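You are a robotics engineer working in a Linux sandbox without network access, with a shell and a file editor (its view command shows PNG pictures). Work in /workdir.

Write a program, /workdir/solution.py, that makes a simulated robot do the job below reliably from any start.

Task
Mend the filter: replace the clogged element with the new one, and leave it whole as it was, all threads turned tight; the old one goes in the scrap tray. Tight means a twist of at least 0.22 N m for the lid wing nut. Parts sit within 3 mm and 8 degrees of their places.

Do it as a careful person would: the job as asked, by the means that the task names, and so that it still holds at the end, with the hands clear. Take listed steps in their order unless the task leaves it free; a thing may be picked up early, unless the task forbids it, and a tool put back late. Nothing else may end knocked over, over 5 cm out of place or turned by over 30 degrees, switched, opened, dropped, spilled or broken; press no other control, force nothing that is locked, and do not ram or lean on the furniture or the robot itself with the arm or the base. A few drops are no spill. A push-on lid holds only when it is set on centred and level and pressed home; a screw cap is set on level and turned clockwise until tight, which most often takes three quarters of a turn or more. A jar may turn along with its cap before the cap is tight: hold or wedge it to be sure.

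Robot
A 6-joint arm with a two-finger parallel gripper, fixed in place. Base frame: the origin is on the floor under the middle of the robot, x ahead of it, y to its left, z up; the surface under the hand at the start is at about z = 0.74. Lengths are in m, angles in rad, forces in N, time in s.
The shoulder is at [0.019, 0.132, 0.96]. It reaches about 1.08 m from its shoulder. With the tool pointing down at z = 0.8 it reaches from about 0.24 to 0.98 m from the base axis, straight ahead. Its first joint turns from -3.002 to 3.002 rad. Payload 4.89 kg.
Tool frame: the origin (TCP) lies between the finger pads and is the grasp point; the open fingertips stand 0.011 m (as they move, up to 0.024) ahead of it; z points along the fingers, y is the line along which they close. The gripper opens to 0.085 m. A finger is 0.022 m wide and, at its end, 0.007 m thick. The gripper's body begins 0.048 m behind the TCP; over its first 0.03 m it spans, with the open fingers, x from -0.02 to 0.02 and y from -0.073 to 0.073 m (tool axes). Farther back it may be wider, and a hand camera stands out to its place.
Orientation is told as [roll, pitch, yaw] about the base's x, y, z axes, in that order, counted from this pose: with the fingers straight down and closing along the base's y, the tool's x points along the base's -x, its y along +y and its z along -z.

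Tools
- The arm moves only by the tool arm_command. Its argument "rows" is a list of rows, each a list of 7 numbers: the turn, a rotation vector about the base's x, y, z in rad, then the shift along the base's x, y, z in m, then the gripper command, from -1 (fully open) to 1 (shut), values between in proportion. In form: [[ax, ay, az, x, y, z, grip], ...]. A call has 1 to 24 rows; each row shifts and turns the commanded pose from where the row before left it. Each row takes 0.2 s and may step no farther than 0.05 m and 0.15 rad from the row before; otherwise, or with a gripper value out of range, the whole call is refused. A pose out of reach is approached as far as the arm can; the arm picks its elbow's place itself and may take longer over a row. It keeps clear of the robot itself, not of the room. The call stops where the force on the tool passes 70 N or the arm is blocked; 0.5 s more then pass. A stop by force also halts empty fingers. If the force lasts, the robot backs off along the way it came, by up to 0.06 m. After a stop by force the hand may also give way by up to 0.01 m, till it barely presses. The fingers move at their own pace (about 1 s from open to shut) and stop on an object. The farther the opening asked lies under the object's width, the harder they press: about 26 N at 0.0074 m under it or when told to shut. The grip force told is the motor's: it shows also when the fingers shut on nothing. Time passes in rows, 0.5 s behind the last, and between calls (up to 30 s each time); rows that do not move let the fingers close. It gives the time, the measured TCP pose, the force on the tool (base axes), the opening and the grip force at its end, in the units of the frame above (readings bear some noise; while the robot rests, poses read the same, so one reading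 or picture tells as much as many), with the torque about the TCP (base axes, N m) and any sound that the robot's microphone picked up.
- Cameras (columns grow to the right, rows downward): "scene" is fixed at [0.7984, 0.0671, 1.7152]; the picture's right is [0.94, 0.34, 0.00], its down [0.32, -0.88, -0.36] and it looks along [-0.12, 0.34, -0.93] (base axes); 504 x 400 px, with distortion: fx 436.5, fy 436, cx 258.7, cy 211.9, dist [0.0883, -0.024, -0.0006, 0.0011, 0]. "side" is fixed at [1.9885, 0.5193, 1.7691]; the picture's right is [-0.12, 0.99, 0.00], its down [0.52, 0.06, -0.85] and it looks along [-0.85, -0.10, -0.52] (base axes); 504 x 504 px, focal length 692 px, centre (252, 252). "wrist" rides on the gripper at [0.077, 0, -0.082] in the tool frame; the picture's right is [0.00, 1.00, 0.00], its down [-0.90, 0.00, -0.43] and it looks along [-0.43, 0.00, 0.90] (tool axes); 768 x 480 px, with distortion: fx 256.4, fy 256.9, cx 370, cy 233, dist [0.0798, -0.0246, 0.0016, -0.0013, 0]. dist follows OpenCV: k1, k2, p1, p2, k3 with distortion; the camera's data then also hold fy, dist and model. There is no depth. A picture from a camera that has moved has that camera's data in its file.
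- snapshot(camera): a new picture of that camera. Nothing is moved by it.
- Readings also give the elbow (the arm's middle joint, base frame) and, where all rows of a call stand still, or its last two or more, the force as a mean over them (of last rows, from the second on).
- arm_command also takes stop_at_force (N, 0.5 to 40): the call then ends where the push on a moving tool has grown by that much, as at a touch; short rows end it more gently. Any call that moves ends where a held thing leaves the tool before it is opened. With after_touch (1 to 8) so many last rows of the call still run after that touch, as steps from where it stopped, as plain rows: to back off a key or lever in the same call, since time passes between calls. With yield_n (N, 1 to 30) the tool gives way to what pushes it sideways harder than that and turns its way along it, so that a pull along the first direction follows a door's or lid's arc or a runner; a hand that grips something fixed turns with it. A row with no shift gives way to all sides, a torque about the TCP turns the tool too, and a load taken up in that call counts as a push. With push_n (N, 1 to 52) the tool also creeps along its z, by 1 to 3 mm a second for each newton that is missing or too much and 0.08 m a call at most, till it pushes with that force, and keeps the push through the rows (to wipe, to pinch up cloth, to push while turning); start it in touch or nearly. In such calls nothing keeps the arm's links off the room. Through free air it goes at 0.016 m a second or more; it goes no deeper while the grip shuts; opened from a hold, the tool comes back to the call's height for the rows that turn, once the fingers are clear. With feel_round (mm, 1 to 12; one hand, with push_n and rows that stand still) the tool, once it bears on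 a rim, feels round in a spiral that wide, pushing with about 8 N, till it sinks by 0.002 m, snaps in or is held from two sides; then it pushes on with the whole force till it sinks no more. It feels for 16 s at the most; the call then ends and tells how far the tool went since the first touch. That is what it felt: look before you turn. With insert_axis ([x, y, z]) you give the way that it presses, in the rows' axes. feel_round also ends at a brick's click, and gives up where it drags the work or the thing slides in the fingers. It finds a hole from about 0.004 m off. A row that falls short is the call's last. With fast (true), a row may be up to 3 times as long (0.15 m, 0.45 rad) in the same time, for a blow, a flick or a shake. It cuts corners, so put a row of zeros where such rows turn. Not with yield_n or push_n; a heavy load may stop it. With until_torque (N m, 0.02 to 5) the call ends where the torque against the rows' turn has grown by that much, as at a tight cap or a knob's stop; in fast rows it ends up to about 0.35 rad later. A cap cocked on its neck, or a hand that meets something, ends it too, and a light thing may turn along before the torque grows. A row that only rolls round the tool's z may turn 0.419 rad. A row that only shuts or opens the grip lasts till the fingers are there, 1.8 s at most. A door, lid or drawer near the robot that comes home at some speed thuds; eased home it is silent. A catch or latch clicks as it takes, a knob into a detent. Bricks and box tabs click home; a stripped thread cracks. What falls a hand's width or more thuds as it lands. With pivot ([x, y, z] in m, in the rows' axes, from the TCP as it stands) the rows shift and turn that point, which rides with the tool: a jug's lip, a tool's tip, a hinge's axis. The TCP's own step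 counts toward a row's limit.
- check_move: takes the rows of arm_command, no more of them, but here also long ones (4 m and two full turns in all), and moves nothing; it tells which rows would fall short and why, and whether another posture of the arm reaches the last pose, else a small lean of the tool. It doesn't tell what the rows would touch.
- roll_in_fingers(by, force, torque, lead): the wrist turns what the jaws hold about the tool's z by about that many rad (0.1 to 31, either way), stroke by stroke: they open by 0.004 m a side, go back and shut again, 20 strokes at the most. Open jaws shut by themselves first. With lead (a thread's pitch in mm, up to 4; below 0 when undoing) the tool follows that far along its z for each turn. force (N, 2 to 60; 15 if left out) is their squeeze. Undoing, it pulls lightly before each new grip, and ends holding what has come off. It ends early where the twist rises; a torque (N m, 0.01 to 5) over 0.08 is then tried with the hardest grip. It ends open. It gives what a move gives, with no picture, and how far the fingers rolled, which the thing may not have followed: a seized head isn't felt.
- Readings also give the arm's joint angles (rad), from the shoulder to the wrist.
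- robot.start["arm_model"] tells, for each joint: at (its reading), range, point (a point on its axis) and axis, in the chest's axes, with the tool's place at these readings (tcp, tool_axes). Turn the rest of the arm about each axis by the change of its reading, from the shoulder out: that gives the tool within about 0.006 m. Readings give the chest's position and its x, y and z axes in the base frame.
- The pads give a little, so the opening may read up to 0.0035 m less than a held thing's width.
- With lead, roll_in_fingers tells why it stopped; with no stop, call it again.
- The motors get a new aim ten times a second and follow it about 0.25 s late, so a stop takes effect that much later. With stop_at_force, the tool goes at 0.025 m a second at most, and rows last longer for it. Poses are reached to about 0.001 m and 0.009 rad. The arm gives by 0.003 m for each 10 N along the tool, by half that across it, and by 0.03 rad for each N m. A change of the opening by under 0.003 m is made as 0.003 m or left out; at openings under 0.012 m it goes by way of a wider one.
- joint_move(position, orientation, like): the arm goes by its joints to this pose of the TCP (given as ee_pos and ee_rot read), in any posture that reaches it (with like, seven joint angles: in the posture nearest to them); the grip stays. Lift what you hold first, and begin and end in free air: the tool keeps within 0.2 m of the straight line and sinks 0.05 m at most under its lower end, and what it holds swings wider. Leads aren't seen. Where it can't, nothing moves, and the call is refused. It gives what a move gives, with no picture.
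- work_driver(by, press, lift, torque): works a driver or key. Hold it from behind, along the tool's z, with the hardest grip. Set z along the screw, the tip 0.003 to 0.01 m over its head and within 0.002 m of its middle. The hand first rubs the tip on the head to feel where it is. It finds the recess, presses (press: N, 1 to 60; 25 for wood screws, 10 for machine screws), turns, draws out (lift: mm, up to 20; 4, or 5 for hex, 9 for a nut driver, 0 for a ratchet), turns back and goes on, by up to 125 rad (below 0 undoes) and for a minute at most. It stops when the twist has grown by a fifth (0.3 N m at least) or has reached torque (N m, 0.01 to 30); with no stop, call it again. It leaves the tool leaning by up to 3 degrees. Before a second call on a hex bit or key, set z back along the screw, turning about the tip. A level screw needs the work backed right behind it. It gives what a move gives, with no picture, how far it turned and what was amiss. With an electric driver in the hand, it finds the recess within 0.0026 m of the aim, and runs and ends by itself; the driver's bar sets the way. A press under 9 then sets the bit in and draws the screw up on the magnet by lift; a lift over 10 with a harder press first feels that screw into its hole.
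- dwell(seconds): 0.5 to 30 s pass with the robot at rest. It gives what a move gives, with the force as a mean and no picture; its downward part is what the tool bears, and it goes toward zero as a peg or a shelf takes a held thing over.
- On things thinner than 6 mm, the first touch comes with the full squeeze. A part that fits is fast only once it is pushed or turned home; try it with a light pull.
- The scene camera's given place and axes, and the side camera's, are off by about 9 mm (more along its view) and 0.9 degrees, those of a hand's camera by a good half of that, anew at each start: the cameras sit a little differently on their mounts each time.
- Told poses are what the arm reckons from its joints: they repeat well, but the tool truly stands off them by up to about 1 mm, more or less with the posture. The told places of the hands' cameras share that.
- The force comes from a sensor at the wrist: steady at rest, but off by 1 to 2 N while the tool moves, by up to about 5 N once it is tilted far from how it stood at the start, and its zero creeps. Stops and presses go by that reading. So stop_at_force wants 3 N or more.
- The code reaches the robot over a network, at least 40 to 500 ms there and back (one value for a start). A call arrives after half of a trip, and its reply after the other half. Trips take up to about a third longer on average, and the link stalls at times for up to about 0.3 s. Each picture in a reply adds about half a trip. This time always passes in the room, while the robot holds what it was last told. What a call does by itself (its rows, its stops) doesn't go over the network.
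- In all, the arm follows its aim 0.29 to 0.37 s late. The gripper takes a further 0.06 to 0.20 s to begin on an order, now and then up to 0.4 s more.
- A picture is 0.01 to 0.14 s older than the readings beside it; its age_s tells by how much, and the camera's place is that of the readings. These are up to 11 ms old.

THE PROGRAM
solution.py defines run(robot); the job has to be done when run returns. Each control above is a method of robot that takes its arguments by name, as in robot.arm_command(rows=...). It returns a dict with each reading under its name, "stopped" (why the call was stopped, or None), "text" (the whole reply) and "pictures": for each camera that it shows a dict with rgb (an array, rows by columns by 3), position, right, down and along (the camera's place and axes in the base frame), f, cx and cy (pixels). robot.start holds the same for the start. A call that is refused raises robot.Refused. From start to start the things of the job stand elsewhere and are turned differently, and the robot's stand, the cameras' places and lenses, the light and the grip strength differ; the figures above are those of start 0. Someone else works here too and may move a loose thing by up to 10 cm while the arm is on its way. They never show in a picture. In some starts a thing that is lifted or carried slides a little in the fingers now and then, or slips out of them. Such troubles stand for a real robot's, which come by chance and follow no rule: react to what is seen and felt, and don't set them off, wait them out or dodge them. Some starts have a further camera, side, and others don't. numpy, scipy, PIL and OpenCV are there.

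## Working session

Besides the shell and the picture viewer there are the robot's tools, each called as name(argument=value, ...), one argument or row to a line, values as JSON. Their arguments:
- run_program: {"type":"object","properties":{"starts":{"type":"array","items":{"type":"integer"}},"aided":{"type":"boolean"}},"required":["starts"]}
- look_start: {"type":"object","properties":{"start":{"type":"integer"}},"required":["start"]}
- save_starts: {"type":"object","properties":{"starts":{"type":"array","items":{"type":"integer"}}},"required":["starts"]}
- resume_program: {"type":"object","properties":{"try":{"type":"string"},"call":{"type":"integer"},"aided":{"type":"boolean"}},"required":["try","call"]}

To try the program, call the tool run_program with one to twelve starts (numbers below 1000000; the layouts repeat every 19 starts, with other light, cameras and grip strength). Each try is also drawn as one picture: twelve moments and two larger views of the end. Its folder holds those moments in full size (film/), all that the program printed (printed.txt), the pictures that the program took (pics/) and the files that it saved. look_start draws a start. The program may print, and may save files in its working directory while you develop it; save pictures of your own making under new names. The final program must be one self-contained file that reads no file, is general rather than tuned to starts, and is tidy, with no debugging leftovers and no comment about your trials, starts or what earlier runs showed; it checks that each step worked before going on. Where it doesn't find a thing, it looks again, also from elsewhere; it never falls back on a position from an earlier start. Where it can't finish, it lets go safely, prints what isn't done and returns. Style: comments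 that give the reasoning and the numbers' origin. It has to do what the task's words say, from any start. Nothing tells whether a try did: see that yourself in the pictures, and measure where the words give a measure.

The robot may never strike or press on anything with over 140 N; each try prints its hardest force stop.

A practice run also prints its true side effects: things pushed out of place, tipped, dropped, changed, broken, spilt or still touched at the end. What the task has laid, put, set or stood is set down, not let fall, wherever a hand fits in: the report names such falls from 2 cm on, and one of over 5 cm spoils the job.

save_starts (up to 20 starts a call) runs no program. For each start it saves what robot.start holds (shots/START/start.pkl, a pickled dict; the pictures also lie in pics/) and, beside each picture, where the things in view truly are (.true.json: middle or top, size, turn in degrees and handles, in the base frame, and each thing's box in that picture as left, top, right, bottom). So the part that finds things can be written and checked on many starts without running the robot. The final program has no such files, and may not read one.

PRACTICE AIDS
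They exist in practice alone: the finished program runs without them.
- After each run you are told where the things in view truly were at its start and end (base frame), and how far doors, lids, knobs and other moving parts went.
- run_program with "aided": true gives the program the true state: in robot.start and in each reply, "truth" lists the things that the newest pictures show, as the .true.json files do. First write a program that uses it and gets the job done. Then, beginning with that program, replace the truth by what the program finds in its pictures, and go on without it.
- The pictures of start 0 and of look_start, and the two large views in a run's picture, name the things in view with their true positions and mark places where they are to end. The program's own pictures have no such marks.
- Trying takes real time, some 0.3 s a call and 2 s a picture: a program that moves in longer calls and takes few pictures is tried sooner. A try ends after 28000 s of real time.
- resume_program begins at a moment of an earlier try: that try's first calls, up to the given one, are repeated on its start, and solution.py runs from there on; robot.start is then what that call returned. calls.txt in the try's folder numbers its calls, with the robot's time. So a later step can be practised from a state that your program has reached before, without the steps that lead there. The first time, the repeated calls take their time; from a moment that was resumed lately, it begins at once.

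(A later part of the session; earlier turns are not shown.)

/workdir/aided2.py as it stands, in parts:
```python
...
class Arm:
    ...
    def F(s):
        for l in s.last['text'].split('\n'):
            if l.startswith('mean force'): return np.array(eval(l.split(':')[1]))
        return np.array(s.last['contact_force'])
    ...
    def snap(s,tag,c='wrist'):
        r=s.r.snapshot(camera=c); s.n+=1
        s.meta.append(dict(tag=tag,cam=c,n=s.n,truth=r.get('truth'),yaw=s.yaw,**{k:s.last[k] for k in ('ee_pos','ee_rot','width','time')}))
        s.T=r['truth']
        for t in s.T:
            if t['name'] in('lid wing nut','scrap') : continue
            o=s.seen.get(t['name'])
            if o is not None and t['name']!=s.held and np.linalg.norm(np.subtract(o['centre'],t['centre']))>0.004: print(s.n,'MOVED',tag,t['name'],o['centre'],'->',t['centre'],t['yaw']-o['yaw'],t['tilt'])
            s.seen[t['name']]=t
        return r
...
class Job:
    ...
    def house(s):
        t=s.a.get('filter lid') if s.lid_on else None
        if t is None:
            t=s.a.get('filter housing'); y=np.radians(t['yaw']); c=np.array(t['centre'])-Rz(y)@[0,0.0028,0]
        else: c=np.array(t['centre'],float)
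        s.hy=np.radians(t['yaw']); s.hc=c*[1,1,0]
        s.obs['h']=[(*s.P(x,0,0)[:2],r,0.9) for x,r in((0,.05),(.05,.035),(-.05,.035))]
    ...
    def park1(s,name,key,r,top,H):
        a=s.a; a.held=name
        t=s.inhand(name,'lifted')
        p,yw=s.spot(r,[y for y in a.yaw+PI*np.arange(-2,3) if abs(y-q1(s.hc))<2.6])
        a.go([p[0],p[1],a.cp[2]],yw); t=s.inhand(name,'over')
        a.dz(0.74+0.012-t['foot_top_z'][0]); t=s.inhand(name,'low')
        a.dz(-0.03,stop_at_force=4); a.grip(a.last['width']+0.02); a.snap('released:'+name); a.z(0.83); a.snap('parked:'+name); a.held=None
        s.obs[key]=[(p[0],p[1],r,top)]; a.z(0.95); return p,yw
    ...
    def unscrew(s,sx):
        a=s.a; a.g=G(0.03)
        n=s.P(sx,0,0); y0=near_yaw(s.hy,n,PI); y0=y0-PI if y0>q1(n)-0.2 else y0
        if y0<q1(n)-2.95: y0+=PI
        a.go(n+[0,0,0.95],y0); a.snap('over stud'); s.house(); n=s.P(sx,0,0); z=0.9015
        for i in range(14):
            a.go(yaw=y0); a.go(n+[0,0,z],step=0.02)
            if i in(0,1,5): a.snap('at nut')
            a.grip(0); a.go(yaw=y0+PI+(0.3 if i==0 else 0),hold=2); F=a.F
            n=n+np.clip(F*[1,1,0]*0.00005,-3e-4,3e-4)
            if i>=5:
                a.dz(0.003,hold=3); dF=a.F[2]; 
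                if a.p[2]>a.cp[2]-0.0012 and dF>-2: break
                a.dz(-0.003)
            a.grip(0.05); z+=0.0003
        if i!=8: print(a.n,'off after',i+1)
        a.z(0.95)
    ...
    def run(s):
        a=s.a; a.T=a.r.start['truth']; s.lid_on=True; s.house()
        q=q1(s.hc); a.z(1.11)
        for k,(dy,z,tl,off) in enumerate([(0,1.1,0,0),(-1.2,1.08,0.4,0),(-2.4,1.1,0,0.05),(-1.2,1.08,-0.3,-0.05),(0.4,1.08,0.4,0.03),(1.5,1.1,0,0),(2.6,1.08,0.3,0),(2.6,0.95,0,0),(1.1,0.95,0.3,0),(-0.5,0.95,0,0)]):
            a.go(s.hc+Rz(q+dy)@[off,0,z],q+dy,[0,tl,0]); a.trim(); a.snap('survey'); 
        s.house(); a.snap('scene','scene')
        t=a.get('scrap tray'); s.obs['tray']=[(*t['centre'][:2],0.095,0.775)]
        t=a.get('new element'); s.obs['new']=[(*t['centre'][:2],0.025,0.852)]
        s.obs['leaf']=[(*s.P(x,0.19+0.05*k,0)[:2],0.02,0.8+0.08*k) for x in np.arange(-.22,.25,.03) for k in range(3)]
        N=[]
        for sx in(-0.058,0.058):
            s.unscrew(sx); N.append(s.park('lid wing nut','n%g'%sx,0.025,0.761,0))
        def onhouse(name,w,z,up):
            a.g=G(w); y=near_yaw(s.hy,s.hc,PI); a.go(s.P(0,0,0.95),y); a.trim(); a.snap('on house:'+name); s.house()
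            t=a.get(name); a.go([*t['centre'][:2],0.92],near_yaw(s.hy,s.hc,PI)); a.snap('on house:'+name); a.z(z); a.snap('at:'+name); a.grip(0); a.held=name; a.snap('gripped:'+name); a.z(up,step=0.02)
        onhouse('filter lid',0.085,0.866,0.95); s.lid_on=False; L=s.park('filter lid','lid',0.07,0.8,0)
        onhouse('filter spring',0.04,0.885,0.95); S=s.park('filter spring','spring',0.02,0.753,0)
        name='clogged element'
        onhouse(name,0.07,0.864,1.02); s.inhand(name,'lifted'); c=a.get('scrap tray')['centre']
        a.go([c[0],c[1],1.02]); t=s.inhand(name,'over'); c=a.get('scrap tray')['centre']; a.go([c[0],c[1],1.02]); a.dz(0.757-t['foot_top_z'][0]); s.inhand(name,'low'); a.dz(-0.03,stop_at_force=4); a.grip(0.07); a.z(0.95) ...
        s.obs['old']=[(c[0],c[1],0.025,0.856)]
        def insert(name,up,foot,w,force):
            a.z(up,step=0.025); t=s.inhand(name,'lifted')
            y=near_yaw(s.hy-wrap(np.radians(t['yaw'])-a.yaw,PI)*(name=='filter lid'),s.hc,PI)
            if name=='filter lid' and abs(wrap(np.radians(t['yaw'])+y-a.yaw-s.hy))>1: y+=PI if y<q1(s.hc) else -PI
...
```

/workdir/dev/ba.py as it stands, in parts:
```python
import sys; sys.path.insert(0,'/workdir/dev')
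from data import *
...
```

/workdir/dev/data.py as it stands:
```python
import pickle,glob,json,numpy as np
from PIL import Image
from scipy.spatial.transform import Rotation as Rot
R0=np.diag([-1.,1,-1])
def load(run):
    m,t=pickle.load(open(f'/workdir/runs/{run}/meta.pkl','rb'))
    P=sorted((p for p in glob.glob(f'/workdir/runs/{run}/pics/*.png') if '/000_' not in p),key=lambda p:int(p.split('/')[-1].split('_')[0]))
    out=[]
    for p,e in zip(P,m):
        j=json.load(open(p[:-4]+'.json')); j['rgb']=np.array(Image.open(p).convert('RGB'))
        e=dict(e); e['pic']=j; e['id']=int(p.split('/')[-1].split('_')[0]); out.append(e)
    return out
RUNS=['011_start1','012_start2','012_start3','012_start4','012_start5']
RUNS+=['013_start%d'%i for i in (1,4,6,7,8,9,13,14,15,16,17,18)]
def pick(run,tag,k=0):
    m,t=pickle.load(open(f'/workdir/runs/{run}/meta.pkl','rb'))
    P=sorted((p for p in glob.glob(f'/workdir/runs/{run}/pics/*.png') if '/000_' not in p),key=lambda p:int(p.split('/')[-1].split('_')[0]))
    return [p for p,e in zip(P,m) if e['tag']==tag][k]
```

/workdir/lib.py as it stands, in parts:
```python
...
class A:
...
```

View /workdir/c.png

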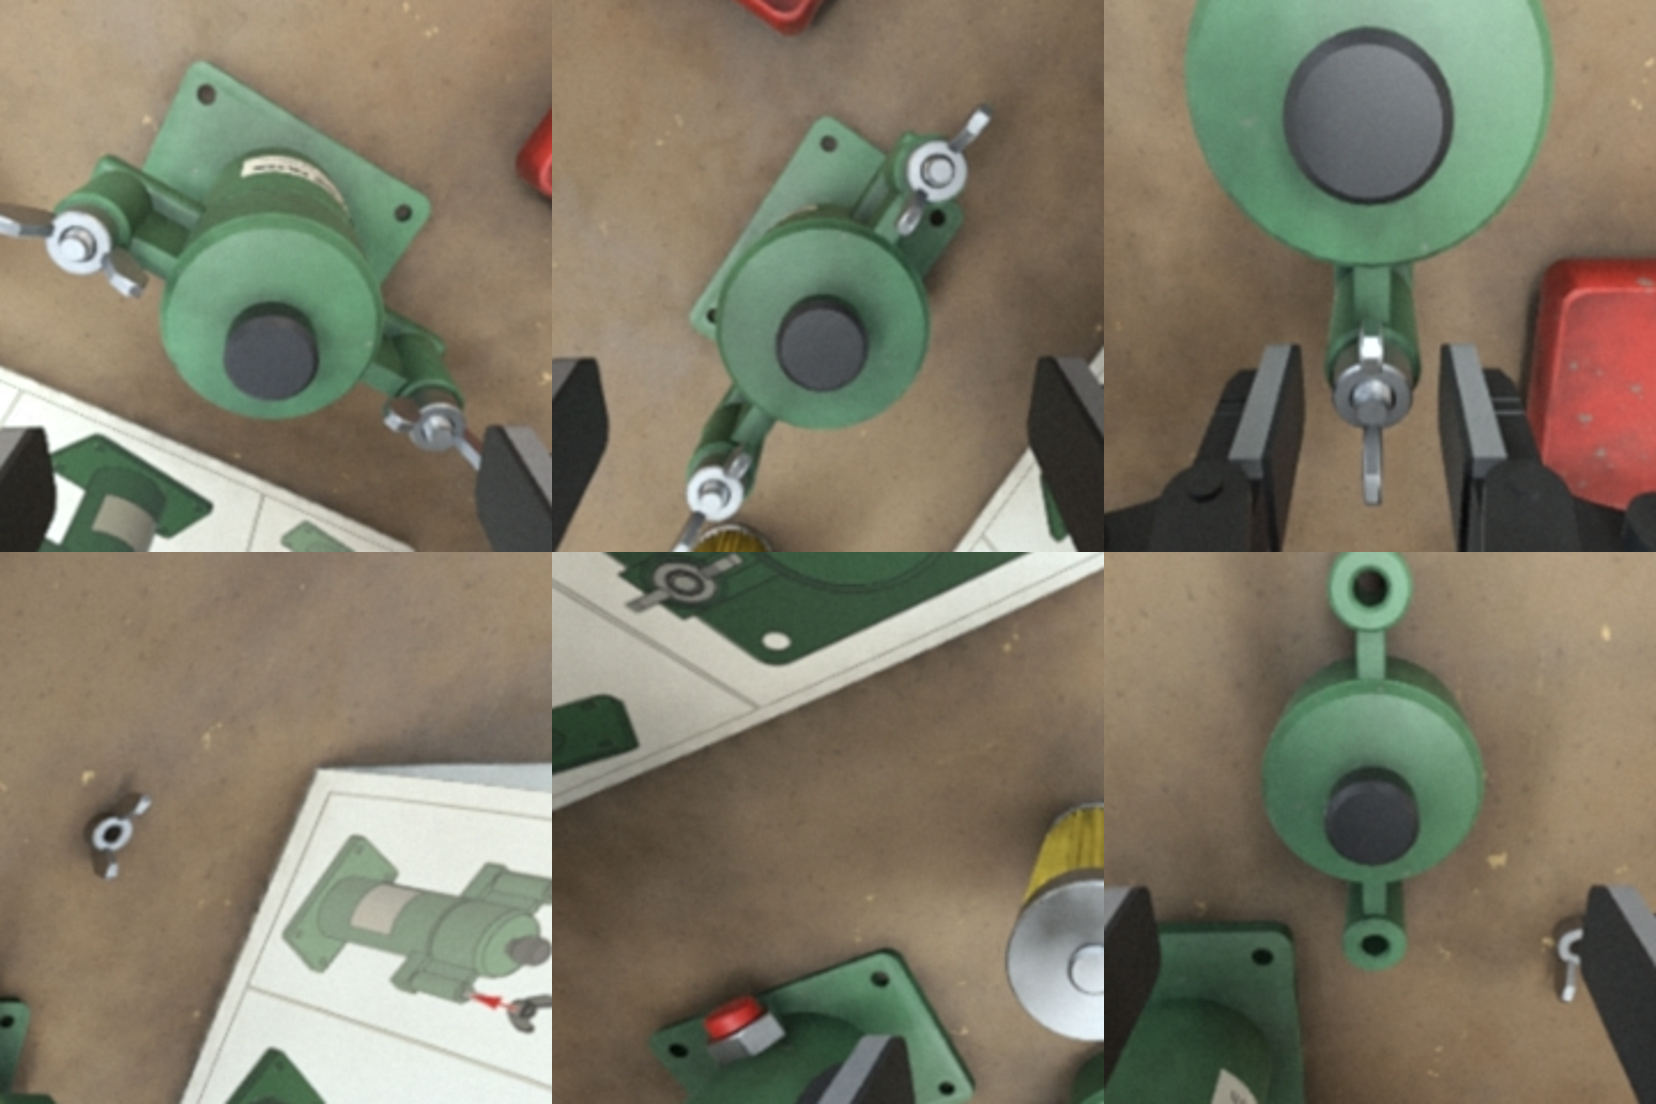

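```bash
mkdir -p /workdir/src; cd /workdir; cat > src/a_geometry.py <<'E'
import itertools
from typing import NamedTuple

import cv2
import numpy as np
from scipy import ndimage
from scipy.optimize import least_squares
from scipy.spatial.transform import Rotation

PI = np.pi
MM = 0.001
X, Y, Z = np.eye(3)


# ----------------------------------------------------------------------------- geometry

def pose(at=(0, 0, 0), turn=(0, 0, 0)):
    """A 4x4 pose from a position and a rotation vector."""
    T = np.eye(4)
    T[:3, :3], T[:3, 3] = Rotation.from_rotvec(turn).as_matrix(), at
    return T


def carry(T, points):
    return np.asarray(points) @ T[:3, :3].T + T[:3, 3]


def inverse(T):
    return np.linalg.inv(T)


def shifted(T, by):
    return pose(by) @ T


def turned(T, turn, about=None):
    """T turned by a rotation vector of the base frame about a point (its own origin if none)."""
    about = T[:3, 3] if about is None else np.asarray(about)
    return pose(about, turn) @ pose(-about) @ T


def turn_between(A, B):
    return Rotation.from_matrix(B[:3, :3] @ A[:3, :3].T).as_rotvec()


def heading(v):
    return np.arctan2(v[1], v[0])


def wrap(angle, period=2 * PI):
    return (angle + period / 2) % period - period / 2


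def length(v):
    return np.linalg.norm(v, axis=-1)


def unit(v):
    return v / (length(v)[..., None] + 1e-12)


class Solid(NamedTuple):
    """A box, or a cylinder about its own z. Everything in the room is built of these."""
    frame: np.ndarray
    half: np.ndarray
    round: bool
    paint: str
    sharp: bool     # whether its edges are true enough to be measured in pictures


def box(x, y, z, paint='', sharp=True, turn=(0, 0, 0)):
    """A box from its (low, high) ranges in mm."""
    low, high = np.array([x, y, z], float).T * MM
    return Solid(pose((low + high) / 2, turn), abs(high - low) / 2, False, paint, sharp)


def cylinder(radius, z, paint='', sharp=True, x=0, y=0):
    """An upright cylinder from its radius and its (low, high) range in mm."""
    return box((x - radius, x + radius), (y - radius, y + radius), z, paint, sharp)._replace(round=True)


def placed(T, solids):
    return [s._replace(frame=T @ s.frame) for s in solids]


def cast(solids, origin, rays):
    """For each unit ray from origin: how far it runs to the first solid, and which one (-1: none)."""
    depth, index = np.full(len(rays), np.inf), np.full(len(rays), -1)
    for i, s in enumerate(solids):
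        middle = s.frame[:3, 3] - origin
        gap = middle @ middle - s.half @ s.half
        some = np.flatnonzero(rays @ middle >= np.sqrt(gap)) if gap > 0 else np.arange(len(rays))
        o, d = -middle @ s.frame[:3, :3], rays[some] @ s.frame[:3, :3] + 1e-12
        a, b = (-s.half - o) / d, (s.half - o) / d
        near, far = np.minimum(a, b).max(1), np.maximum(a, b).min(1)
        if s.round:
            a, b = d[:, 0] ** 2 + d[:, 1] ** 2, d[:, :2] @ o[:2]
            root = np.sqrt(np.maximum(b * b - a * (o[:2] @ o[:2] - s.half[0] ** 2), 0))
            near, far = np.maximum(near, (-b - root) / a), np.minimum(far, (root - b) / a)
        hit = (near < far) & (near > 0) & (near < depth[some])
        depth[some[hit]], index[some[hit]] = near[hit], i
    return depth, index


def distance(solids, points):
    """Each point's distance from the nearest solid, below 0 inside it."""
    best = np.full(np.shape(points)[:-1], 1.0)
    for s in solids:
        q = (points - s.frame[:3, 3]) @ s.frame[:3, :3]
        if s.round:
            q = np.stack([np.hypot(q[..., 0], q[..., 1]), q[..., 2]], -1)
        q = abs(q) - s.half[-q.shape[-1]:]
        best = np.minimum(best, length(np.maximum(q, 0)) + np.minimum(q.max(-1), 0))
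    return best


def edges(solid, step, eye=None):
    """Points along a solid's edges and their tangents; with eye, a cylinder's two outlines too."""
    def along(half):
        n = max(1, round(2 * half / step))
        return ((np.arange(n) + 0.5) / n * 2 - 1)[:, None] * half

    h, points, tangents = solid.half, [], []
    if solid.round:
        a = along(PI * h[0]) / h[0]
        for side in (1, -1) if h[2] > 0.3 * MM else (1,):
            points.append(h[0] * (np.cos(a) * X + np.sin(a) * Y) + side * h[2] * Z)
            tangents.append(np.cos(a) * Y - np.sin(a) * X)
        o = np.zeros(3) if eye is None else carry(inverse(solid.frame), eye)
        if length(o[:2]) > h[0] and h[2] > step:
            for a in heading(o) + np.array([1, -1]) * np.arccos(h[0] / length(o[:2])):
                points.append(h[0] * (np.cos(a) * X + np.sin(a) * Y) + along(h[2]) * Z)
                tangents.append(np.broadcast_to(Z, points[-1].shape))
    else:
        for (u, v, w), i, j in itertools.product([(X, Y, Z), (Y, Z, X), (Z, X, Y)], (1, -1), (1, -1)):
            points.append(along(h @ u) * u + h * (i * v + j * w))
            tangents.append(np.broadcast_to(u, points[-1].shape))
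    return carry(solid.frame, np.vstack(points)), np.vstack(tangents) @ solid.frame[:3, :3].T


def skin(solids, step):
    """Points all over the solids' surfaces, at most step apart, for reckoning clearance."""
    points = []
    for s in solids:
        grid = [np.linspace(-1, 1, int(np.ceil(2 * h / step)) + 1) for h in s.half]
        q = np.array(list(itertools.product(*grid)))
        q = q[abs(q).max(1) == 1]
        if s.round:
            q[:, :2] = unit(q[:, :2]) * abs(q[:, :2]).max(1, keepdims=True)
        points.append(carry(s.frame, q * s.half))
    return np.vstack(points)
E
cat > src/b_shapes.py <<'E'


# ----------------------------------------------------------------------------- shapes

BOTH = (1, -1)
HOUSING = [
    box((-60, 60), (-40, 40), (0, 8), 'green'),
    cylinder(32, (8, 90), 'green'),
    cylinder(34, (90, 100), 'green'),
    cylinder(27.5, (100, 100.1), 'dark'),
    box((-11, 11), (30, 56), (20, 42), 'any', False),
    *[cylinder(3.5, (8, 8.1), 'dark', x=50 * i, y=30 * j) for i in BOTH for j in BOTH],
    *[box((33 * i, 70 * i), (-11, 11), (88, 100), 'green') for i in BOTH],
    *[cylinder(3, (100, 150), 'steel', x=58 * i) for i in BOTH]]
LID = [
    cylinder(34, (0, 36), 'green'),
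    cylinder(11, (44, 57), 'dark'),
    cylinder(20, (36, 42), 'green', False),
    *[cylinder(10, (2, 36), 'green', x=58 * i) for i in BOTH],
    *[cylinder(4.5, (36, 36.1), 'dark', x=58 * i) for i in BOTH],
    *[box((33 * i, 49 * i), (-4, 4), (4, 32), 'green') for i in BOTH]]
NUT = [
    cylinder(7.7, (0, 10), 'steel'),
    cylinder(4, (10, 10.1), 'any'),
    *[box((9 * i, 19 * i), (-1.7, 1.7), (8, 21), 'steel') for i in BOTH]]
SPRING = [cylinder(10.6, (0, 13), 'steel'), cylinder(8, (13, 13.1), 'any')]


def element(pleats, caps):
    return [cylinder(24.7, (94, 108), caps), cylinder(6.7, (108, 112), caps),
            cylinder(24, (4, 94), pleats), cylinder(24.7, (0, 4), caps)]


TRAY = [box((-75, 75), (-65, 65), (0, 4), 'red', False),
        *[box((72 * i, 75 * i), (-65, 65), (0, 35), 'red') for i in BOTH],
        *[box((-75, 75), (62 * i, 65 * i), (0, 35), 'red') for i in BOTH]]


def tip_reach(width):
    return np.interp(width, (0, 0.02, 0.05, 0.07, 0.085), (0.024, 0.0235, 0.020, 0.016, 0.011))


def fingers(width):
    w, tip = width / 2 / MM, tip_reach(width) / MM
    return [s for i in BOTH for s in (
        box((-11, 11), (w * i, (w + 7) * i), (tip - 38, tip)),
        box((-8, 8), ((w + 7) * i, (w + 14) * i), (tip - 38, tip - 6)),
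        box((-14, 14), ((w + 2) * i, (w + 26) * i), (tip - 55, tip - 36)),
        box((-20, 20), (min(w, 12) * i, (w * 0.4 + 56) * i), (-90, tip - 55)))]
E
cat > src/c_views.py <<'E'


# ----------------------------------------------------------------------------- pictures

class View:
    """One picture with its camera. mount is the camera's offset from where it is told to be."""

    def __init__(self, picture, mount=None, hand=()):
        self.rgb = np.asarray(picture['rgb'])[..., :3]
        self.size = np.array(self.rgb.shape[1::-1])
        axes = np.array([picture[k] for k in ('right', 'down', 'along')]).T
        self.told = pose(picture['position'], Rotation.from_matrix(axes).as_rotvec())
        self.mount = np.eye(4) if mount is None else mount
        self.hand = list(hand)
        self.focal = np.array([picture['f'], picture.get('fy', picture['f'])])
        # The told centre counts from the picture's corner, array indices from the first pixel's middle.
        self.centre = np.array([picture['cx'], picture['cy']]) - 0.5
        self.dist = np.array(picture.get('dist', np.zeros(5)), float)

    @property
    def frame(self):
        return self.told @ self.mount

    @property
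    def eye(self):
        return self.frame[:3, 3]

    def project(self, points):
        """Pixel positions; points behind or far beside the camera land well outside the picture."""
        q = carry(inverse(self.frame), points)
        x, y = np.moveaxis(q[..., :2] / np.maximum(q[..., 2:], 1e-6), -1, 0)
        k1, k2, p1, p2, k3 = self.dist
        r2 = np.minimum(x * x + y * y, 3.2)     # the lens polynomial folds back beyond the corners
        radial = 1 + r2 * (k1 + r2 * (k2 + r2 * k3))
        bent = np.stack([x * radial + 2 * p1 * x * y + p2 * (r2 + 2 * x * x),
                         y * radial + 2 * p2 * x * y + p1 * (r2 + 2 * y * y)], -1)
        uv = np.clip(bent * self.focal + self.centre, -5000, 5000)
        return np.where((q[..., 2:] > 0.01) & (x * x + y * y < 9)[..., None], uv, -5000)

    def bearings(self, uv):
        """Unit rays through pixels, in the camera's own axes."""
        bent = ((uv - self.centre) / self.focal).reshape(-1, 1, 2)
        flat = cv2.undistortPoints(bent, np.eye(3), self.dist).reshape(-1, 2)
        return unit(np.c_[flat, np.ones(len(flat))])

    def rays(self, uv):
        return self.bearings(uv) @ self.frame[:3, :3].T

    def inside(self, uv, margin=0):
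        return ((uv >= margin) & (uv <= self.size - 1 - margin)).all(-1)

    def sees(self, points, solids=(), margin=0):
        """Which points are in the picture and hidden neither by the hand nor by the solids."""
        reach = points - self.eye
        depth, _ = cast(self.hand + list(solids), self.eye, unit(reach))
        return self.inside(self.project(points), margin) & (depth > length(reach) - 1.0 * MM)


def sample(image, uv):
    """The image's values at an array of pixel positions, rows by columns by 2."""
    return cv2.remap(image, uv.astype(np.float32), None, cv2.INTER_LINEAR, borderMode=cv2.BORDER_REPLICATE)


def calibrate(views):
    """Finds the wrist camera's true place on the hand, and a cloud of points on the things in view.

    The told place is off by some 5 mm and half a degree, and the nuts need better than 1 mm. The
    arm's poses are exact, so the true place is the one with which the two rays to each feature
    seen in two pictures meet.
    """
    sift = cv2.SIFT_create(contrastThreshold=0.015, enable_precise_upscale=True)
    features = []
    for view in views:
        keys, codes = sift.detectAndCompute(cv2.cvtColor(view.rgb, cv2.COLOR_RGB2GRAY), None)
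        small = [i for i, k in enumerate(keys) if k.size < 12]      # large blobs have no exact middle
        features.append((view.bearings(np.array([keys[i].pt for i in small])), codes[small]))
    pairs = [(i, j, features[i][0][a.queryIdx], features[j][0][a.trainIdx])
             for i, j in itertools.combinations(range(len(views)), 2)
             for a, b in cv2.BFMatcher().knnMatch(features[i][1], features[j][1], k=2)
             if a.distance < 0.75 * b.distance]
    i, j, first, second = map(np.array, zip(*pairs))
    told = np.array([view.told for view in views])

    def meet(x):
        frames = told @ pose(x[:3], x[3:])
        a, b = (np.einsum('nij,nj->ni', frames[k, :3, :3], d) for k, d in ((i, first), (j, second)))
        base, normal = frames[j, :3, 3] - frames[i, :3, 3], np.cross(a, b)
        sine = length(normal) + 1e-9
        s, t = ((np.cross(base, d) * normal).sum(1) / sine ** 2 for d in (b, a))
        miss = (base * normal).sum(1) / sine / (np.hypot(s, t) + 1e-9) * views[0].focal[0]
        sound = (np.minimum(s, t) > 0.05) & (s < 2) & (sine > 0.05)
        return miss, frames[i, :3, 3] + a * s[:, None], sound, sine

    # Features on the fingers stay at the same pixel; they and plain mismatches are left out.
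    x = np.zeros(6)
    miss, _, sound, _ = meet(x)
    keep = sound & (abs(miss) < 12) & (length(first - second) > 0.02)
    for scale in (3, 1, 0.4):
        x = least_squares(lambda x: meet(x)[0][keep], x, loss='cauchy', f_scale=scale, x_scale=0.01).x
    miss, points, _, sine = meet(x)
    return pose(x[:3], x[3:]), points[keep & (abs(miss) < 0.5) & (sine > 0.15)]
E
cat > dev/mod.py <<'E'
import glob,sys,os
sys.path.insert(0,'/workdir/dev')
for f in sorted(glob.glob('/workdir/src/*.py')): exec(compile(open(f).read(),f,'exec'))
from data import load,RUNS,pick,pickle
np.set_printoptions(precision=2,suppress=True,linewidth=200)
def tool_of(e):
    T=np.eye(4); T[:3,:3]=Rotation.from_euler('xyz',e['ee_rot']).as_matrix()@np.diag([-1.,1,-1]); T[:3,3]=e['ee_pos']; return T
def views_of(run):
    D=load(run); f=f'/workdir/dev/cal_{run}.pkl'
    D=[e for e in D if e['cam']=='wrist']
    for e in D: e['tool']=tool_of(e); e['v']=View(e['pic'],None,placed(e['tool'],fingers(e['width'])))
    if not os.path.exists(f): pickle.dump(calibrate([e['v'] for e in D if e['tag']=='survey']),open(f,'wb'))
    M,cloud=pickle.load(open(f,'rb'))
    for e in D: e['v'].mount=M; e['cloud']=cloud
    return D
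def tpose(t):
    z=t['foot_top_z'][0]; y=np.radians(t['yaw']); c=np.array(t['centre'])
    T=pose([c[0],c[1],z],[0,0,y])
    if t['name']=='filter housing': T=T@pose([0,-0.003,0])
    return T
def get(e,name): return [t for t in e['truth'] if t['name']==name]
def overlay(v,solids,box=None,k=3,occl=(),allp=False):
    im=cv2.resize(v.rgb,None,fx=k,fy=k,interpolation=cv2.INTER_CUBIC)
    for s in solids:
        if not(s.sharp or allp): continue
        P,_=edges(s,0.0015,v.eye); d,_=cast(list(solids)+list(occl),v.eye,unit(P-v.eye))
        for u in v.project(P[d>length(P-v.eye)-0.001]): cv2.circle(im,tuple(int(round(x)) for x in (u+0.5)*k-0.5),0 if k<3 else 1,(255,0,255),-1)
    if box is not None: im=im[int(max(box[1],0)*k):int(box[3]*k),int(max(box[0],0)*k):int(box[2]*k)]
    return im
def sheet(ims,f='/workdir/c.png',W=1700):
    rows=[[]]
    for im in ims:
        if sum(i.shape[1] for i in rows[-1])+im.shape[1]>W and rows[-1]: rows.append([])
        rows[-1].append(im)
    o=np.zeros((sum(max(i.shape[0] for i in r) for r in rows),max(sum(i.shape[1] for i in r) for r in rows),3),np.uint8); y=0
    for r in rows:
        x=0
        for i in r: o[y:y+i.shape[0],x:x+i.shape[1]]=i; x+=i.shape[1]
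        y+=max(i.shape[0] for i in r)
    cv2.imwrite(f,o[...,::-1])
def around(v,p,r):
    u=v.project(np.array(p)); return [u[0]-r,u[1]-r,u[0]+r,u[1]+r]
E
cat > dev/t1.py <<'E'
from mod import *
for r in RUNS:
    D=views_of(r); M=D[0]['v'].mount; c=D[0]['cloud']; z=c[abs(c[:,2]-0.74)<0.006,2]
    print(r,M[:3,3]*1000,Rotation.from_matrix(M[:3,:3]).as_rotvec()*1000,len(c),len(z),round(np.median(z),4))
E
cd dev; time python3 t1.py
```

```text
011_start1 [-5.81 -1.4  -3.81] [ 2.79  2.04 -4.76] 1833 60 0.7414
012_start2 [ 1.18 -2.56 -4.9 ] [ -2.57   5.72 -12.63] 1183 43 0.7415
012_start3 [-0.62 -1.99 -6.67] [-5.58 -4.58 -6.97] 1902 67 0.7422
012_start4 [1.27 2.27 7.39] [ 5.74 10.91 -1.69] 1386 57 0.7413
012_start5 [-0.66  1.54 -3.54] [ 0.45 -2.32  1.07] 2767 44 0.7417
013_start1 [-5.68 -1.32 -3.53] [ 2.81  1.49 -3.88] 1221 36 0.7427
013_start4 [1.42 2.68 7.11] [ 6.32 10.61 -0.6 ] 1324 51 0.7412
013_start6 [-4.41  3.27  9.99] [ -7.87  -0.75 -11.94] 2337 103 0.7412
013_start7 [-4.91  0.58 -7.39] [ 4.36  1.22 -0.47] 1439 118 0.7414
013_start8 [-7.79 -4.19 -6.13] [  2.21  -1.09 -11.67] 1752 117 0.7421
013_start9 [-1.25 -3.98 -5.2 ] [-0.28  6.37 -0.72] 1201 53 0.7416
013_start13 [-3.18 -3.55 -7.7 ] [ 0.59 -5.02  8.07] 1421 37 0.7416
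013_start14 [-2.9   2.13 10.62] [-0.25  6.89 -1.02] 1861 92 0.7412
013_start15 [ 1.69  3.78 -2.67] [7.33 1.07 1.26] 1633 92 0.7419
013_start16 [-2.03  1.85  7.66] [  3.68 -11.     4.66] 1684 15 0.7426
013_start17 [ 2.16 -3.62 -5.45] [-4.25  2.    3.83] 1117 127 0.7419
013_start18 [-0.02  0.12 -4.48] [ 4.05 -3.68 -1.18] 1699 32 0.7416
real	0m48.045s
user	1m8.892s
sys	0m2.494s
```

```bash
cd /workdir/dev; cat > t2.py <<'E'
from mod import *
D=views_of('013_start7'); v=D[0]['v']
uv=np.array([[5,5.],[100,100],[760,5],[700,240],[370,10]]); print(v.project(v.eye+v.rays(uv))-uv)
def matches(run):
    views=[e['v'] for e in views_of(run) if e['tag']=='survey']
    sift=cv2.SIFT_create(contrastThreshold=0.015,enable_precise_upscale=True); F=[]
    for w in views:
        k,c=sift.detectAndCompute(cv2.cvtColor(w.rgb,cv2.COLOR_RGB2GRAY),None); s=[i for i,x in enumerate(k) if x.size<12]; F.append((np.array([k[i].pt for i in s]),c[s]))
    P=[(i,j,F[i][0][a.queryIdx],F[j][0][a.trainIdx]) for i,j in itertools.combinations(range(len(views)),2) for a,b in cv2.BFMatcher().knnMatch(F[i][1],F[j][1],k=2) if a.distance<0.75*b.distance]
    return views,[np.array(x) for x in zip(*P)]
def meet(x,views,m):
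    i,j,u1,u2=m; v=views[0]; told=np.array([w.told for w in views])
    def b(uv):
        bent=((uv-v.centre-x[7:9]*250)/v.focal/(1+x[6])).reshape(-1,1,2)
        f=cv2.undistortPointsIter(bent,np.eye(3),v.dist+[x[9],x[10],0,0,0],None,None,(3,30,1e-10)).reshape(-1,2); return unit(np.c_[f,np.ones(len(f))])
    fr=told@pose(x[:3],x[3:6]); a,c=(np.einsum('nij,nj->ni',fr[k,:3,:3],b(d)) for k,d in((i,u1),(j,u2)))
    base,n=fr[j,:3,3]-fr[i,:3,3],np.cross(a,c); sn=length(n)+1e-9; s,t=((np.cross(base,d)*n).sum(1)/sn**2 for d in(c,a))
    return (base*n).sum(1)/sn/np.hypot(s,t)*256,fr[i,:3,3]+a*s[:,None],(np.minimum(s,t)>0.05)&(s<2)&(sn>0.05)&(length(u1-u2)>5),sn
A=[]
for r in RUNS[4:14]:
    views,m=matches(r); M=views[0].mount; x=np.r_[M[:3,3],Rotation.from_matrix(M[:3,:3]).as_rotvec(),np.zeros(5)]
    ms,_,ok,_=meet(x,views,m); ok&=abs(ms)<2; m=[a[ok] for a in m]; out=[]
    for n in(6,9):
        y=np.r_[least_squares(lambda y:meet(np.r_[y,x[n:]],views,m)[0],x[:n],loss='cauchy',f_scale=0.4,x_scale=0.01).x,x[n:]]
        ms,c,_,sn=meet(y,views,m); z=c[(abs(c[:,2]-0.74)<0.006)&(sn>0.15),2]; out+=[round(np.median(z),4),round(np.median(abs(ms)),3)]
    print(r,y[6:9]*[1000,250,250],np.array(out)*1000,(y-x)[:6]*1000)
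E
python3 t2.py
```

```text
[[-0.01 -0.01]
 [ 0.    0.  ]
 [ 0.   -0.  ]
 [ 0.    0.  ]
 [ 0.    0.  ]]
012_start5 [-1.55  0.12  0.06] [741.9 136.  741.5 130. ] [ 0.05  0.07  0.22  0.02  0.22 -0.01]
013_start1 [0.55 0.02 0.17] [742.5 121.  742.6 122. ] [-0.03  0.16 -0.15 -0.18  0.12 -0.09]
013_start4 [ 0.41 -0.04  0.12] [741.4 122.  741.6 120. ] [-0.01  0.06 -0.01 -0.22 -0.1  -0.01]
013_start6 [ 1.81 -0.13  0.29] [741.3 136.  741.5 133. ] [-0.12  0.16 -0.35 -0.54 -0.06  0.05]
013_start7 [-1.03 -0.04 -0.18] [741.7 121.  741.5 122. ] [-0.09 -0.13  0.24  0.31  0.05  0.03]
013_start8 [-1.65  0.06 -0.19] [742.8 104.  742.4 103. ] [-0.01 -0.15  0.33  0.35  0.12  0.11]
013_start9 [-0.68 -0.09  0.28] [741.8 176.  741.9 177. ] [-0.03  0.16  0.22 -0.52 -0.17  0.01]
013_start13 [ 1.68 -0.03  0.49] [741.7 125.  741.7 125. ] [-0.08  0.43 -0.37 -0.56  0.12 -0.08]
013_start14 [-0.51  0.2  -0.24] [742.  126.  741.8 124. ] [ 0.1  -0.14  0.03  0.39  0.34  0.02]
013_start15 [ 0.1  -0.05  0.29] [741.7 131.  741.6 129. ] [-0.02  0.22  0.01 -0.41 -0.11 -0.04]
```

```bash
cd /workdir; cat > src/d_fit.py <<'E'


def contrast_image(view):
    """Brightness and two colour differences, scaled so that exposure doesn't matter."""
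    rgb = cv2.GaussianBlur(view.rgb.astype(np.float32), (0, 0), 0.6)
    mix = np.array([[0.3, 0.5, 0.2], [1, -1, 0], [0.4, 0.4, -0.8]], np.float32)
    return rgb @ mix.T / np.float32(np.median(rgb) + 20)


def edge_profiles(view, solids, others, reach):
    """For the solids' visible edge points: how strong an edge the picture has at each offset across.

    Gives the points, each one's change of offset (px) for a metre's motion, the offsets and strengths.
    """
    scale = length(solids[0].frame[:3, 3] - view.eye) / view.focal[0]
    found = [edges(s, 3 * scale, view.eye) for s in solids if s.sharp]
    points, tangents = (np.vstack(x) for x in zip(*found))
    seen = view.sees(points, list(solids) + list(others), margin=3)
    points, tangents = points[seen], tangents[seen]
    offsets = np.arange(-reach, reach + 0.1, 0.5)
    if not len(points):
        return points, points, offsets, np.zeros((0, len(offsets)))
    uv = view.project(points)
    motion = np.stack([(view.project(points + 1e-4 * axis) - uv) / 1e-4 for axis in (X, Y, Z)], -1)
    along = unit(np.einsum('nij,nj->ni', motion, tangents))
    across = along[:, ::-1] * (1, -1)
    if not hasattr(view, 'contrast'):
        view.contrast = contrast_image(view)
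    line = uv[:, None] + across[:, None] * np.arange(-reach - 0.5, reach + 0.6, 0.5)[:, None]
    values = sum(sample(view.contrast, line + k * along[:, None]) for k in (-1.2, 0, 1.2)) / 3
    return points, np.einsum('ni,nij->nj', across, motion), offsets, length(values[:, 2:] - values[:, :-2])


def fit_edges(shape, T, views, others, slack, axes=np.eye(3), reach=6):
    """Moves a shape from the pose T till its edges lie on those in the pictures.

    slack is how far it may be off: three shifts (m) and three turns (rad), along the given axes.
    Gives the pose and the share of its visible edges that the pictures bear out.
    """
    slack, origin, total = np.array(slack, float), T[:3, 3], np.zeros(6)
    for spreads in ((reach / 2, reach / 3), (reach / 4, 1.2), (1.0, 0.7)):
        rows, peaks, places = [], [], []
        for view in views:
            points, push, offsets, strength = edge_profiles(view, placed(T, shape), others, reach)
            rows.append(np.c_[push @ axes, np.cross(points - origin, push) @ axes])
            # Each ridge of a profile is a candidate, placed by a parabola through its three samples.
            left, middle, right = strength[:, :-2], strength[:, 1:-1], strength[:, 2:]
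            ridge = (middle > left) & (middle >= right)
            peaks.append(ridge * middle ** 2 / (middle ** 2 + EDGE_STEP ** 2))
            places.append(offsets[1:-1] + ridge * 0.25 * (right - left) / (abs(2 * middle - left - right) + 1e-9))
        J, peaks, places = np.vstack(rows), np.vstack(peaks), np.vstack(places)
        if len(J) < 10:
            return T, 0.0
        step = np.zeros(6)
        for spread in np.repeat(spreads, 4):
            weight = peaks * np.exp(-0.5 * ((places - (J @ step)[:, None]) / spread) ** 2)
            support = weight.max(1)
            weight /= weight.sum(1, keepdims=True) + 0.3
            # Neighbouring points share their errors, so about eight count as one.
            trust = weight.sum(1) / (8 * spread ** 2)
            pull = (weight * places).sum(1) / (8 * spread ** 2)
            step = np.linalg.solve(J.T * trust @ J + np.diag(slack ** -2), J.T @ pull - total / slack ** 2)
        total += step
        T = shifted(turned(T, axes @ step[3:], origin), axes @ step[:3])
        origin = origin + axes @ step[:3]
    return T, float(support.mean())


EDGE_STEP = 0.06
E
cat > dev/t3.py <<'E'
from mod import *
r=sys.argv[1]; D=views_of(r); S=[e for e in D if e['tag']=='survey']
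t=get(S[-1],'filter lid')[0]; T=tpose(t); T[2,3]=0.741
sh=HOUSING+placed(pose([0,0,0.1]),LID)+[s for i in BOTH for s in placed(pose([0.058*i,0,0.136]),NUT)]
T,sc=fit_edges(sh,T,[e['v'] for e in S[-3:]],[],[.005,.005,.002,1e-4,1e-4,0.05]); print(T[:3,3]*1000,t['centre'],np.degrees(heading(T[:,0])),sc)
ims=[overlay(e['v'],placed(T,sh),around(e['v'],T[:3,3]+[0,0,0.1],95),3) for e in S[-3:]]
e=[e for e in D if e['tag']=='at nut'][0]; ims.append(overlay(e['v'],placed(T,sh)+e['v'].hand,[275,170,465,360],3))
e=[e for e in D if e['tag']=='parked:clogged element'][0]; ims.append(overlay(e['v'],placed(T,HOUSING),around(e['v'],T[:3,3]+[0,0,0.08],95),3))
e=[e for e in D if e['tag']=='on house:clogged element'][0]; ims.append(overlay(e['v'],placed(T,HOUSING+placed(pose([0,0,0.012]),element('',''))),around(e['v'],T[:3,3]+[0,0,0.08],95),3))
sheet(ims,W=1750)
E
cd dev; python3 t3.py 013_start15
```

```text
[588.36 291.12 737.13] [0.588, 0.291, 0.869] 45.09411514992156 0.27527059756959626
```

View /workdir/c.png

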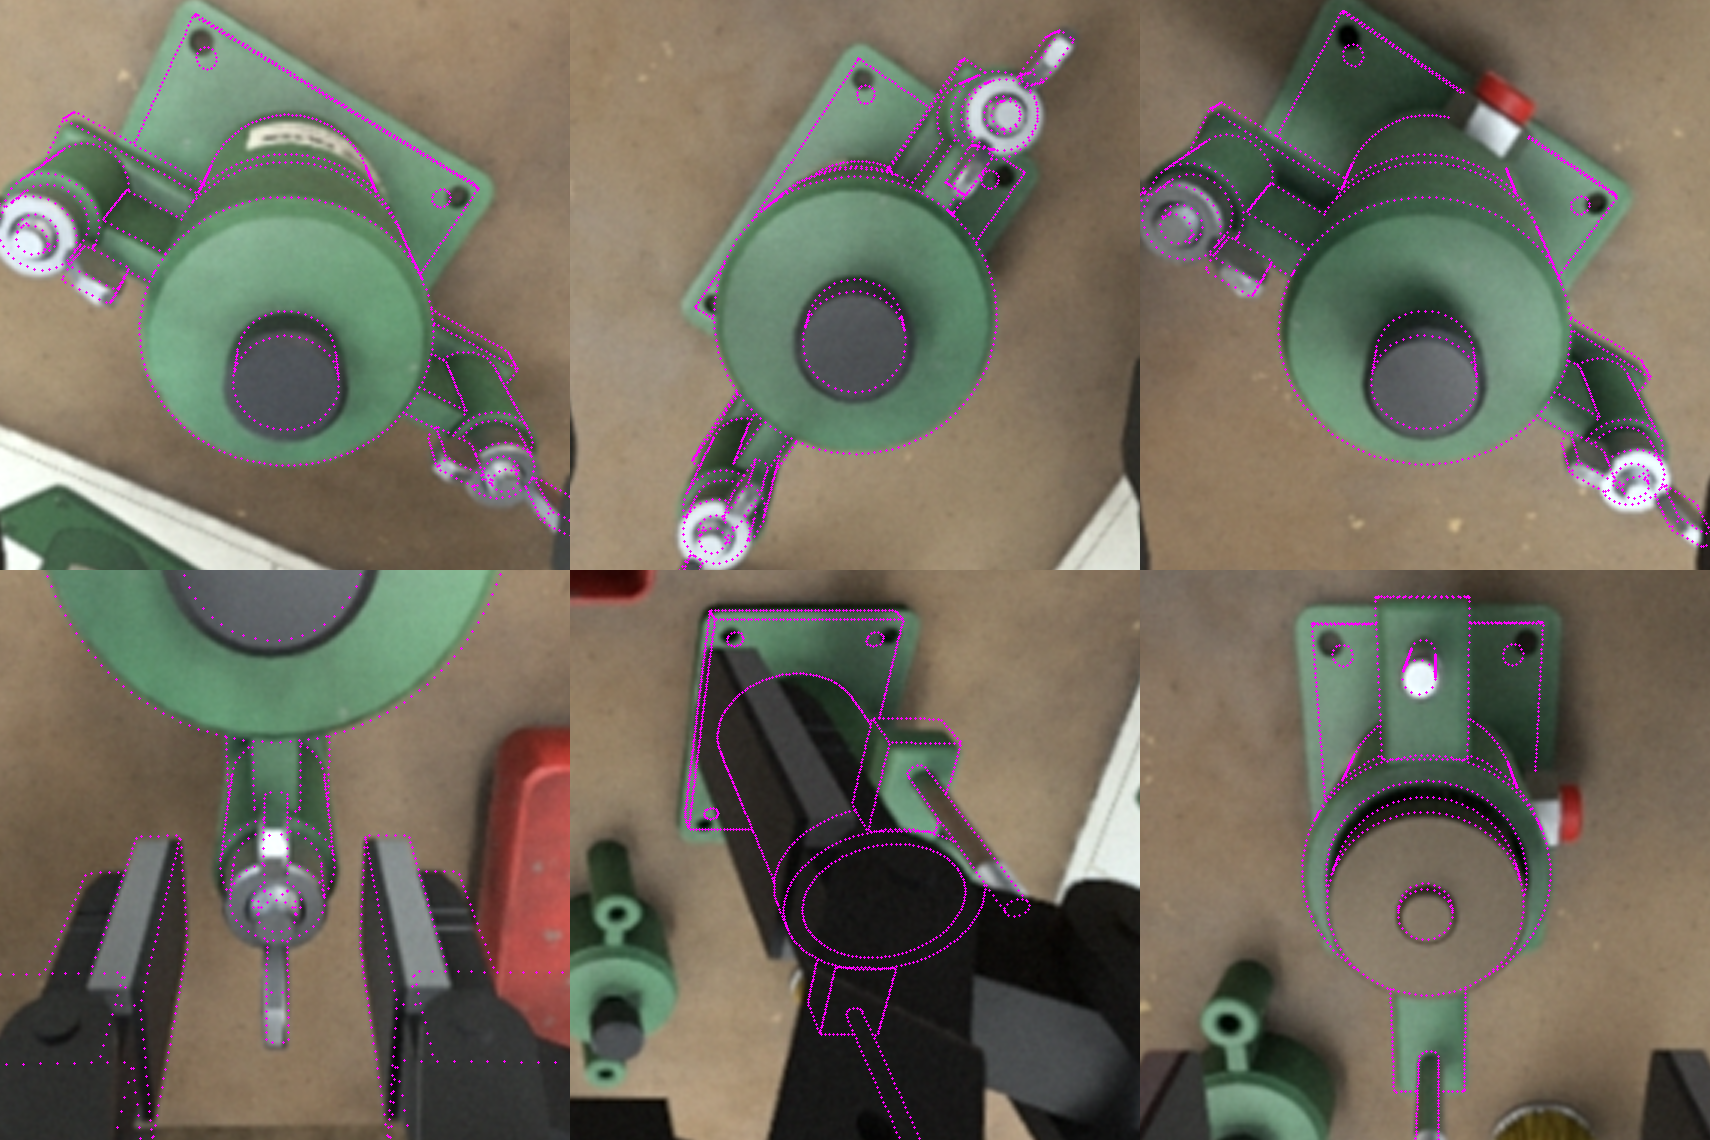

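```bash
cd /workdir/dev; cat > t4.py <<'E'
from mod import *
B=0.741
def grad(v):
    if not hasattr(v,'g'):
        c=contrast_image(v); v.g=(cv2.Sobel(c,-1,1,0,ksize=1)/2,cv2.Sobel(c,-1,0,1,ksize=1)/2)
    return v.g
def acc(v,P,t):
    u=v.project(P); a=unit(v.project(P+1e-4*t)-u); sh=u.shape[:-1]
    u=u.reshape(sh[0]*sh[1],-1,2); a=a.reshape(u.shape); gx,gy=grad(v)
    g=length(sample(gx,u)*a[...,1:]-sample(gy,u)*a[...,:1]); return (g/(g+0.08)).mean(1).reshape(sh[:2])
def circ(v,T,rs,zs,n=48):
    a=np.arange(n)*2*PI/n; d=np.c_[np.cos(a),np.sin(a),0*a]; t=np.c_[-np.sin(a),np.cos(a),0*a]
    return acc(v,carry(T,(rs[None,:,None,None]*d+zs[:,None,None,None]*Z)*MM),t@T[:3,:3].T)
def line(v,T,rs,zs,ax,span):
    o=Y if ax is X else X; s=np.linspace(*span,12)[:,None]*o; s=np.r_[s,-s]
    return sum(acc(v,carry(T,(i*rs[None,:,None,None]*ax+zs[:,None,None,None]*Z+s)*MM),T[:3,:3]@o) for i in BOTH)/2
A={}
def add(k,rs,zs,f): A.setdefault(k,[rs,zs,0,0]); A[k][2]=A[k][2]+f(rs,zs); A[k][3]+=1
R=lambda a,b:np.arange(a,b,0.25)
for r in ['012_start2','012_start3','013_start7','013_start9','013_start13','013_start14','013_start15','013_start17','013_start18']:
    D=views_of(r); S=[e for e in D if e['tag']=='survey']; T=tpose(get(S[-1],'filter lid')[0]); T[2,3]=B
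    for e in S[-5:]+[e for e in D if e['tag']=='over stud'][:1]:
        v=e['v']
        add('lid',R(5,40),R(120,165),lambda a,b:circ(v,T,a,b))
        add('plate x',R(45,75),R(-10,25),lambda a,b:line(v,T,a,b,X,(15,35)))
        add('plate y',R(30,60),R(-10,25),lambda a,b:line(v,T,a,b,Y,(20,55)))
    for e in D:
        v=e['v']; tag=e['tag']
        if tag in('on house:clogged element','done:new element'):
            add('rim',R(3,40),R(85,130),lambda a,b:circ(v,T,a,b))
            for i in BOTH: add('stud',R(1,12),R(125,160),lambda a,b:circ(v,T@pose([0.058*i,0,0]),a,b))
            add('arm y',R(5,20),R(80,115),lambda a,b:line(v,T,a,b,Y,(40,66)))
            add('arm x',R(60,80),R(80,115),lambda a,b:line(v,T,a,b,X,(4,9)))
        if tag in('parked:filter lid','near:filter lid','seek:filter lid','released:filter lid'):
            L=tpose(get(e,'filter lid')[0]); L[2,3]=B
            add('lid2',R(5,40),R(-5,65),lambda a,b:circ(v,L,a,b))
            for i in BOTH: add('boss',R(2,15),R(20,45),lambda a,b:circ(v,L@pose([0.058*i,0,0]),a,b))
        if tag in('near:new element','seek:new element') or (tag=='survey' and get(e,'new element')):
            L=tpose(get(e,'new element')[0]); L[2,3]=B; add('elem',R(3,30),R(85,120),lambda a,b:circ(v,L,a,b))
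        if tag in('released:lid wing nut','parked:lid wing nut','near:lid wing nut'):
            t=min(get(e,'lid wing nut'),key=lambda t:length(np.subtract(t['centre'],e['ee_pos']))); L=tpose(t); L[2,3]=B; add('nut',R(1,14),R(-4,22),lambda a,b:circ(v,L,a,b))
        if tag in('released:filter spring','parked:filter spring','near:filter spring'):
            L=tpose(get(e,'filter spring')[0]); L[2,3]=B; add('spring',R(3,16),R(-4,22),lambda a,b:circ(v,L,a,b))
ims=[]
for k,(rs,zs,a,n) in A.items():
    a=a/n; pk=(a==ndimage.maximum_filter(a,(13,7))); I=np.argwhere(pk); I=I[np.argsort(-a[pk])][:5]
    print(k,[(float(rs[j]),float(zs[i]),round(float(a[i,j]),2)) for i,j in I])
    im=cv2.applyColorMap(np.uint8(255*(a-a.min())/(a.max()-a.min()))[::-1],cv2.COLORMAP_INFERNO)[...,::-1]; im=cv2.resize(im,None,fx=2,fy=2); cv2.putText(im,k,(2,14),0,0.5,(0,255,0)); ims.append(np.pad(im,((0,4),(0,4),(0,0))))
sheet(ims)
E
python3 t4.py
```

```text
Traceback (most recent call last):
  File "/workdir/dev/t4.py", line 36, in <module>
    add('lid2',R(5,40),R(-5,65),lambda a,b:circ(v,L,a,b))
    ~~~^^^^^^^^^^^^^^^^^^^^^^^^^^^^^^^^^^^^^^^^^^^^^^^^^^
  File "/workdir/dev/t4.py", line 18, in add
    def add(k,rs,zs,f): A.setdefault(k,[rs,zs,0,0]); A[k][2]=A[k][2]+f(rs,zs); A[k][3]+=1
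                                                                     ~^^^^^^^
  File "/workdir/dev/t4.py", line 36, in <lambda>
    add('lid2',R(5,40),R(-5,65),lambda a,b:circ(v,L,a,b))
                                           ~~~~^^^^^^^^^
  File "/workdir/dev/t4.py", line 13, in circ
    return acc(v,carry(T,(rs[None,:,None,None]*d+zs[:,None,None,None]*Z)*MM),t@T[:3,:3].T)
  File "/workdir/dev/t4.py", line 10, in acc
    g=length(sample(gx,u)*a[...,1:]-sample(gy,u)*a[...,:1]); return (g/(g+0.08)).mean(1).reshape(sh[:2])
             ~~~~~~^^^^^^
  File "/workdir/src/c_views.py", line 61, in sample
    return cv2.remap(image, uv.astype(np.float32), None, cv2.INTER_LINEAR, borderMode=cv2.BORDER_REPLICATE)
           ~~~~~~~~~^^^^^^^^^^^^^^^^^^^^^^^^^^^^^^^^^^^^^^^^^^^^^^^^^^^^^^^^^^^^^^^^^^^^^^^^^^^^^^^^^^^^^^^
cv2.error: OpenCV(4.12.0) /io/opencv/modules/imgproc/src/imgwarp.cpp:1713: error: (-215:Assertion failed) dst.cols < SHRT_MAX && dst.rows < SHRT_MAX && src.cols < SHRT_MAX && src.rows < SHRT_MAX in function 'remap'
```

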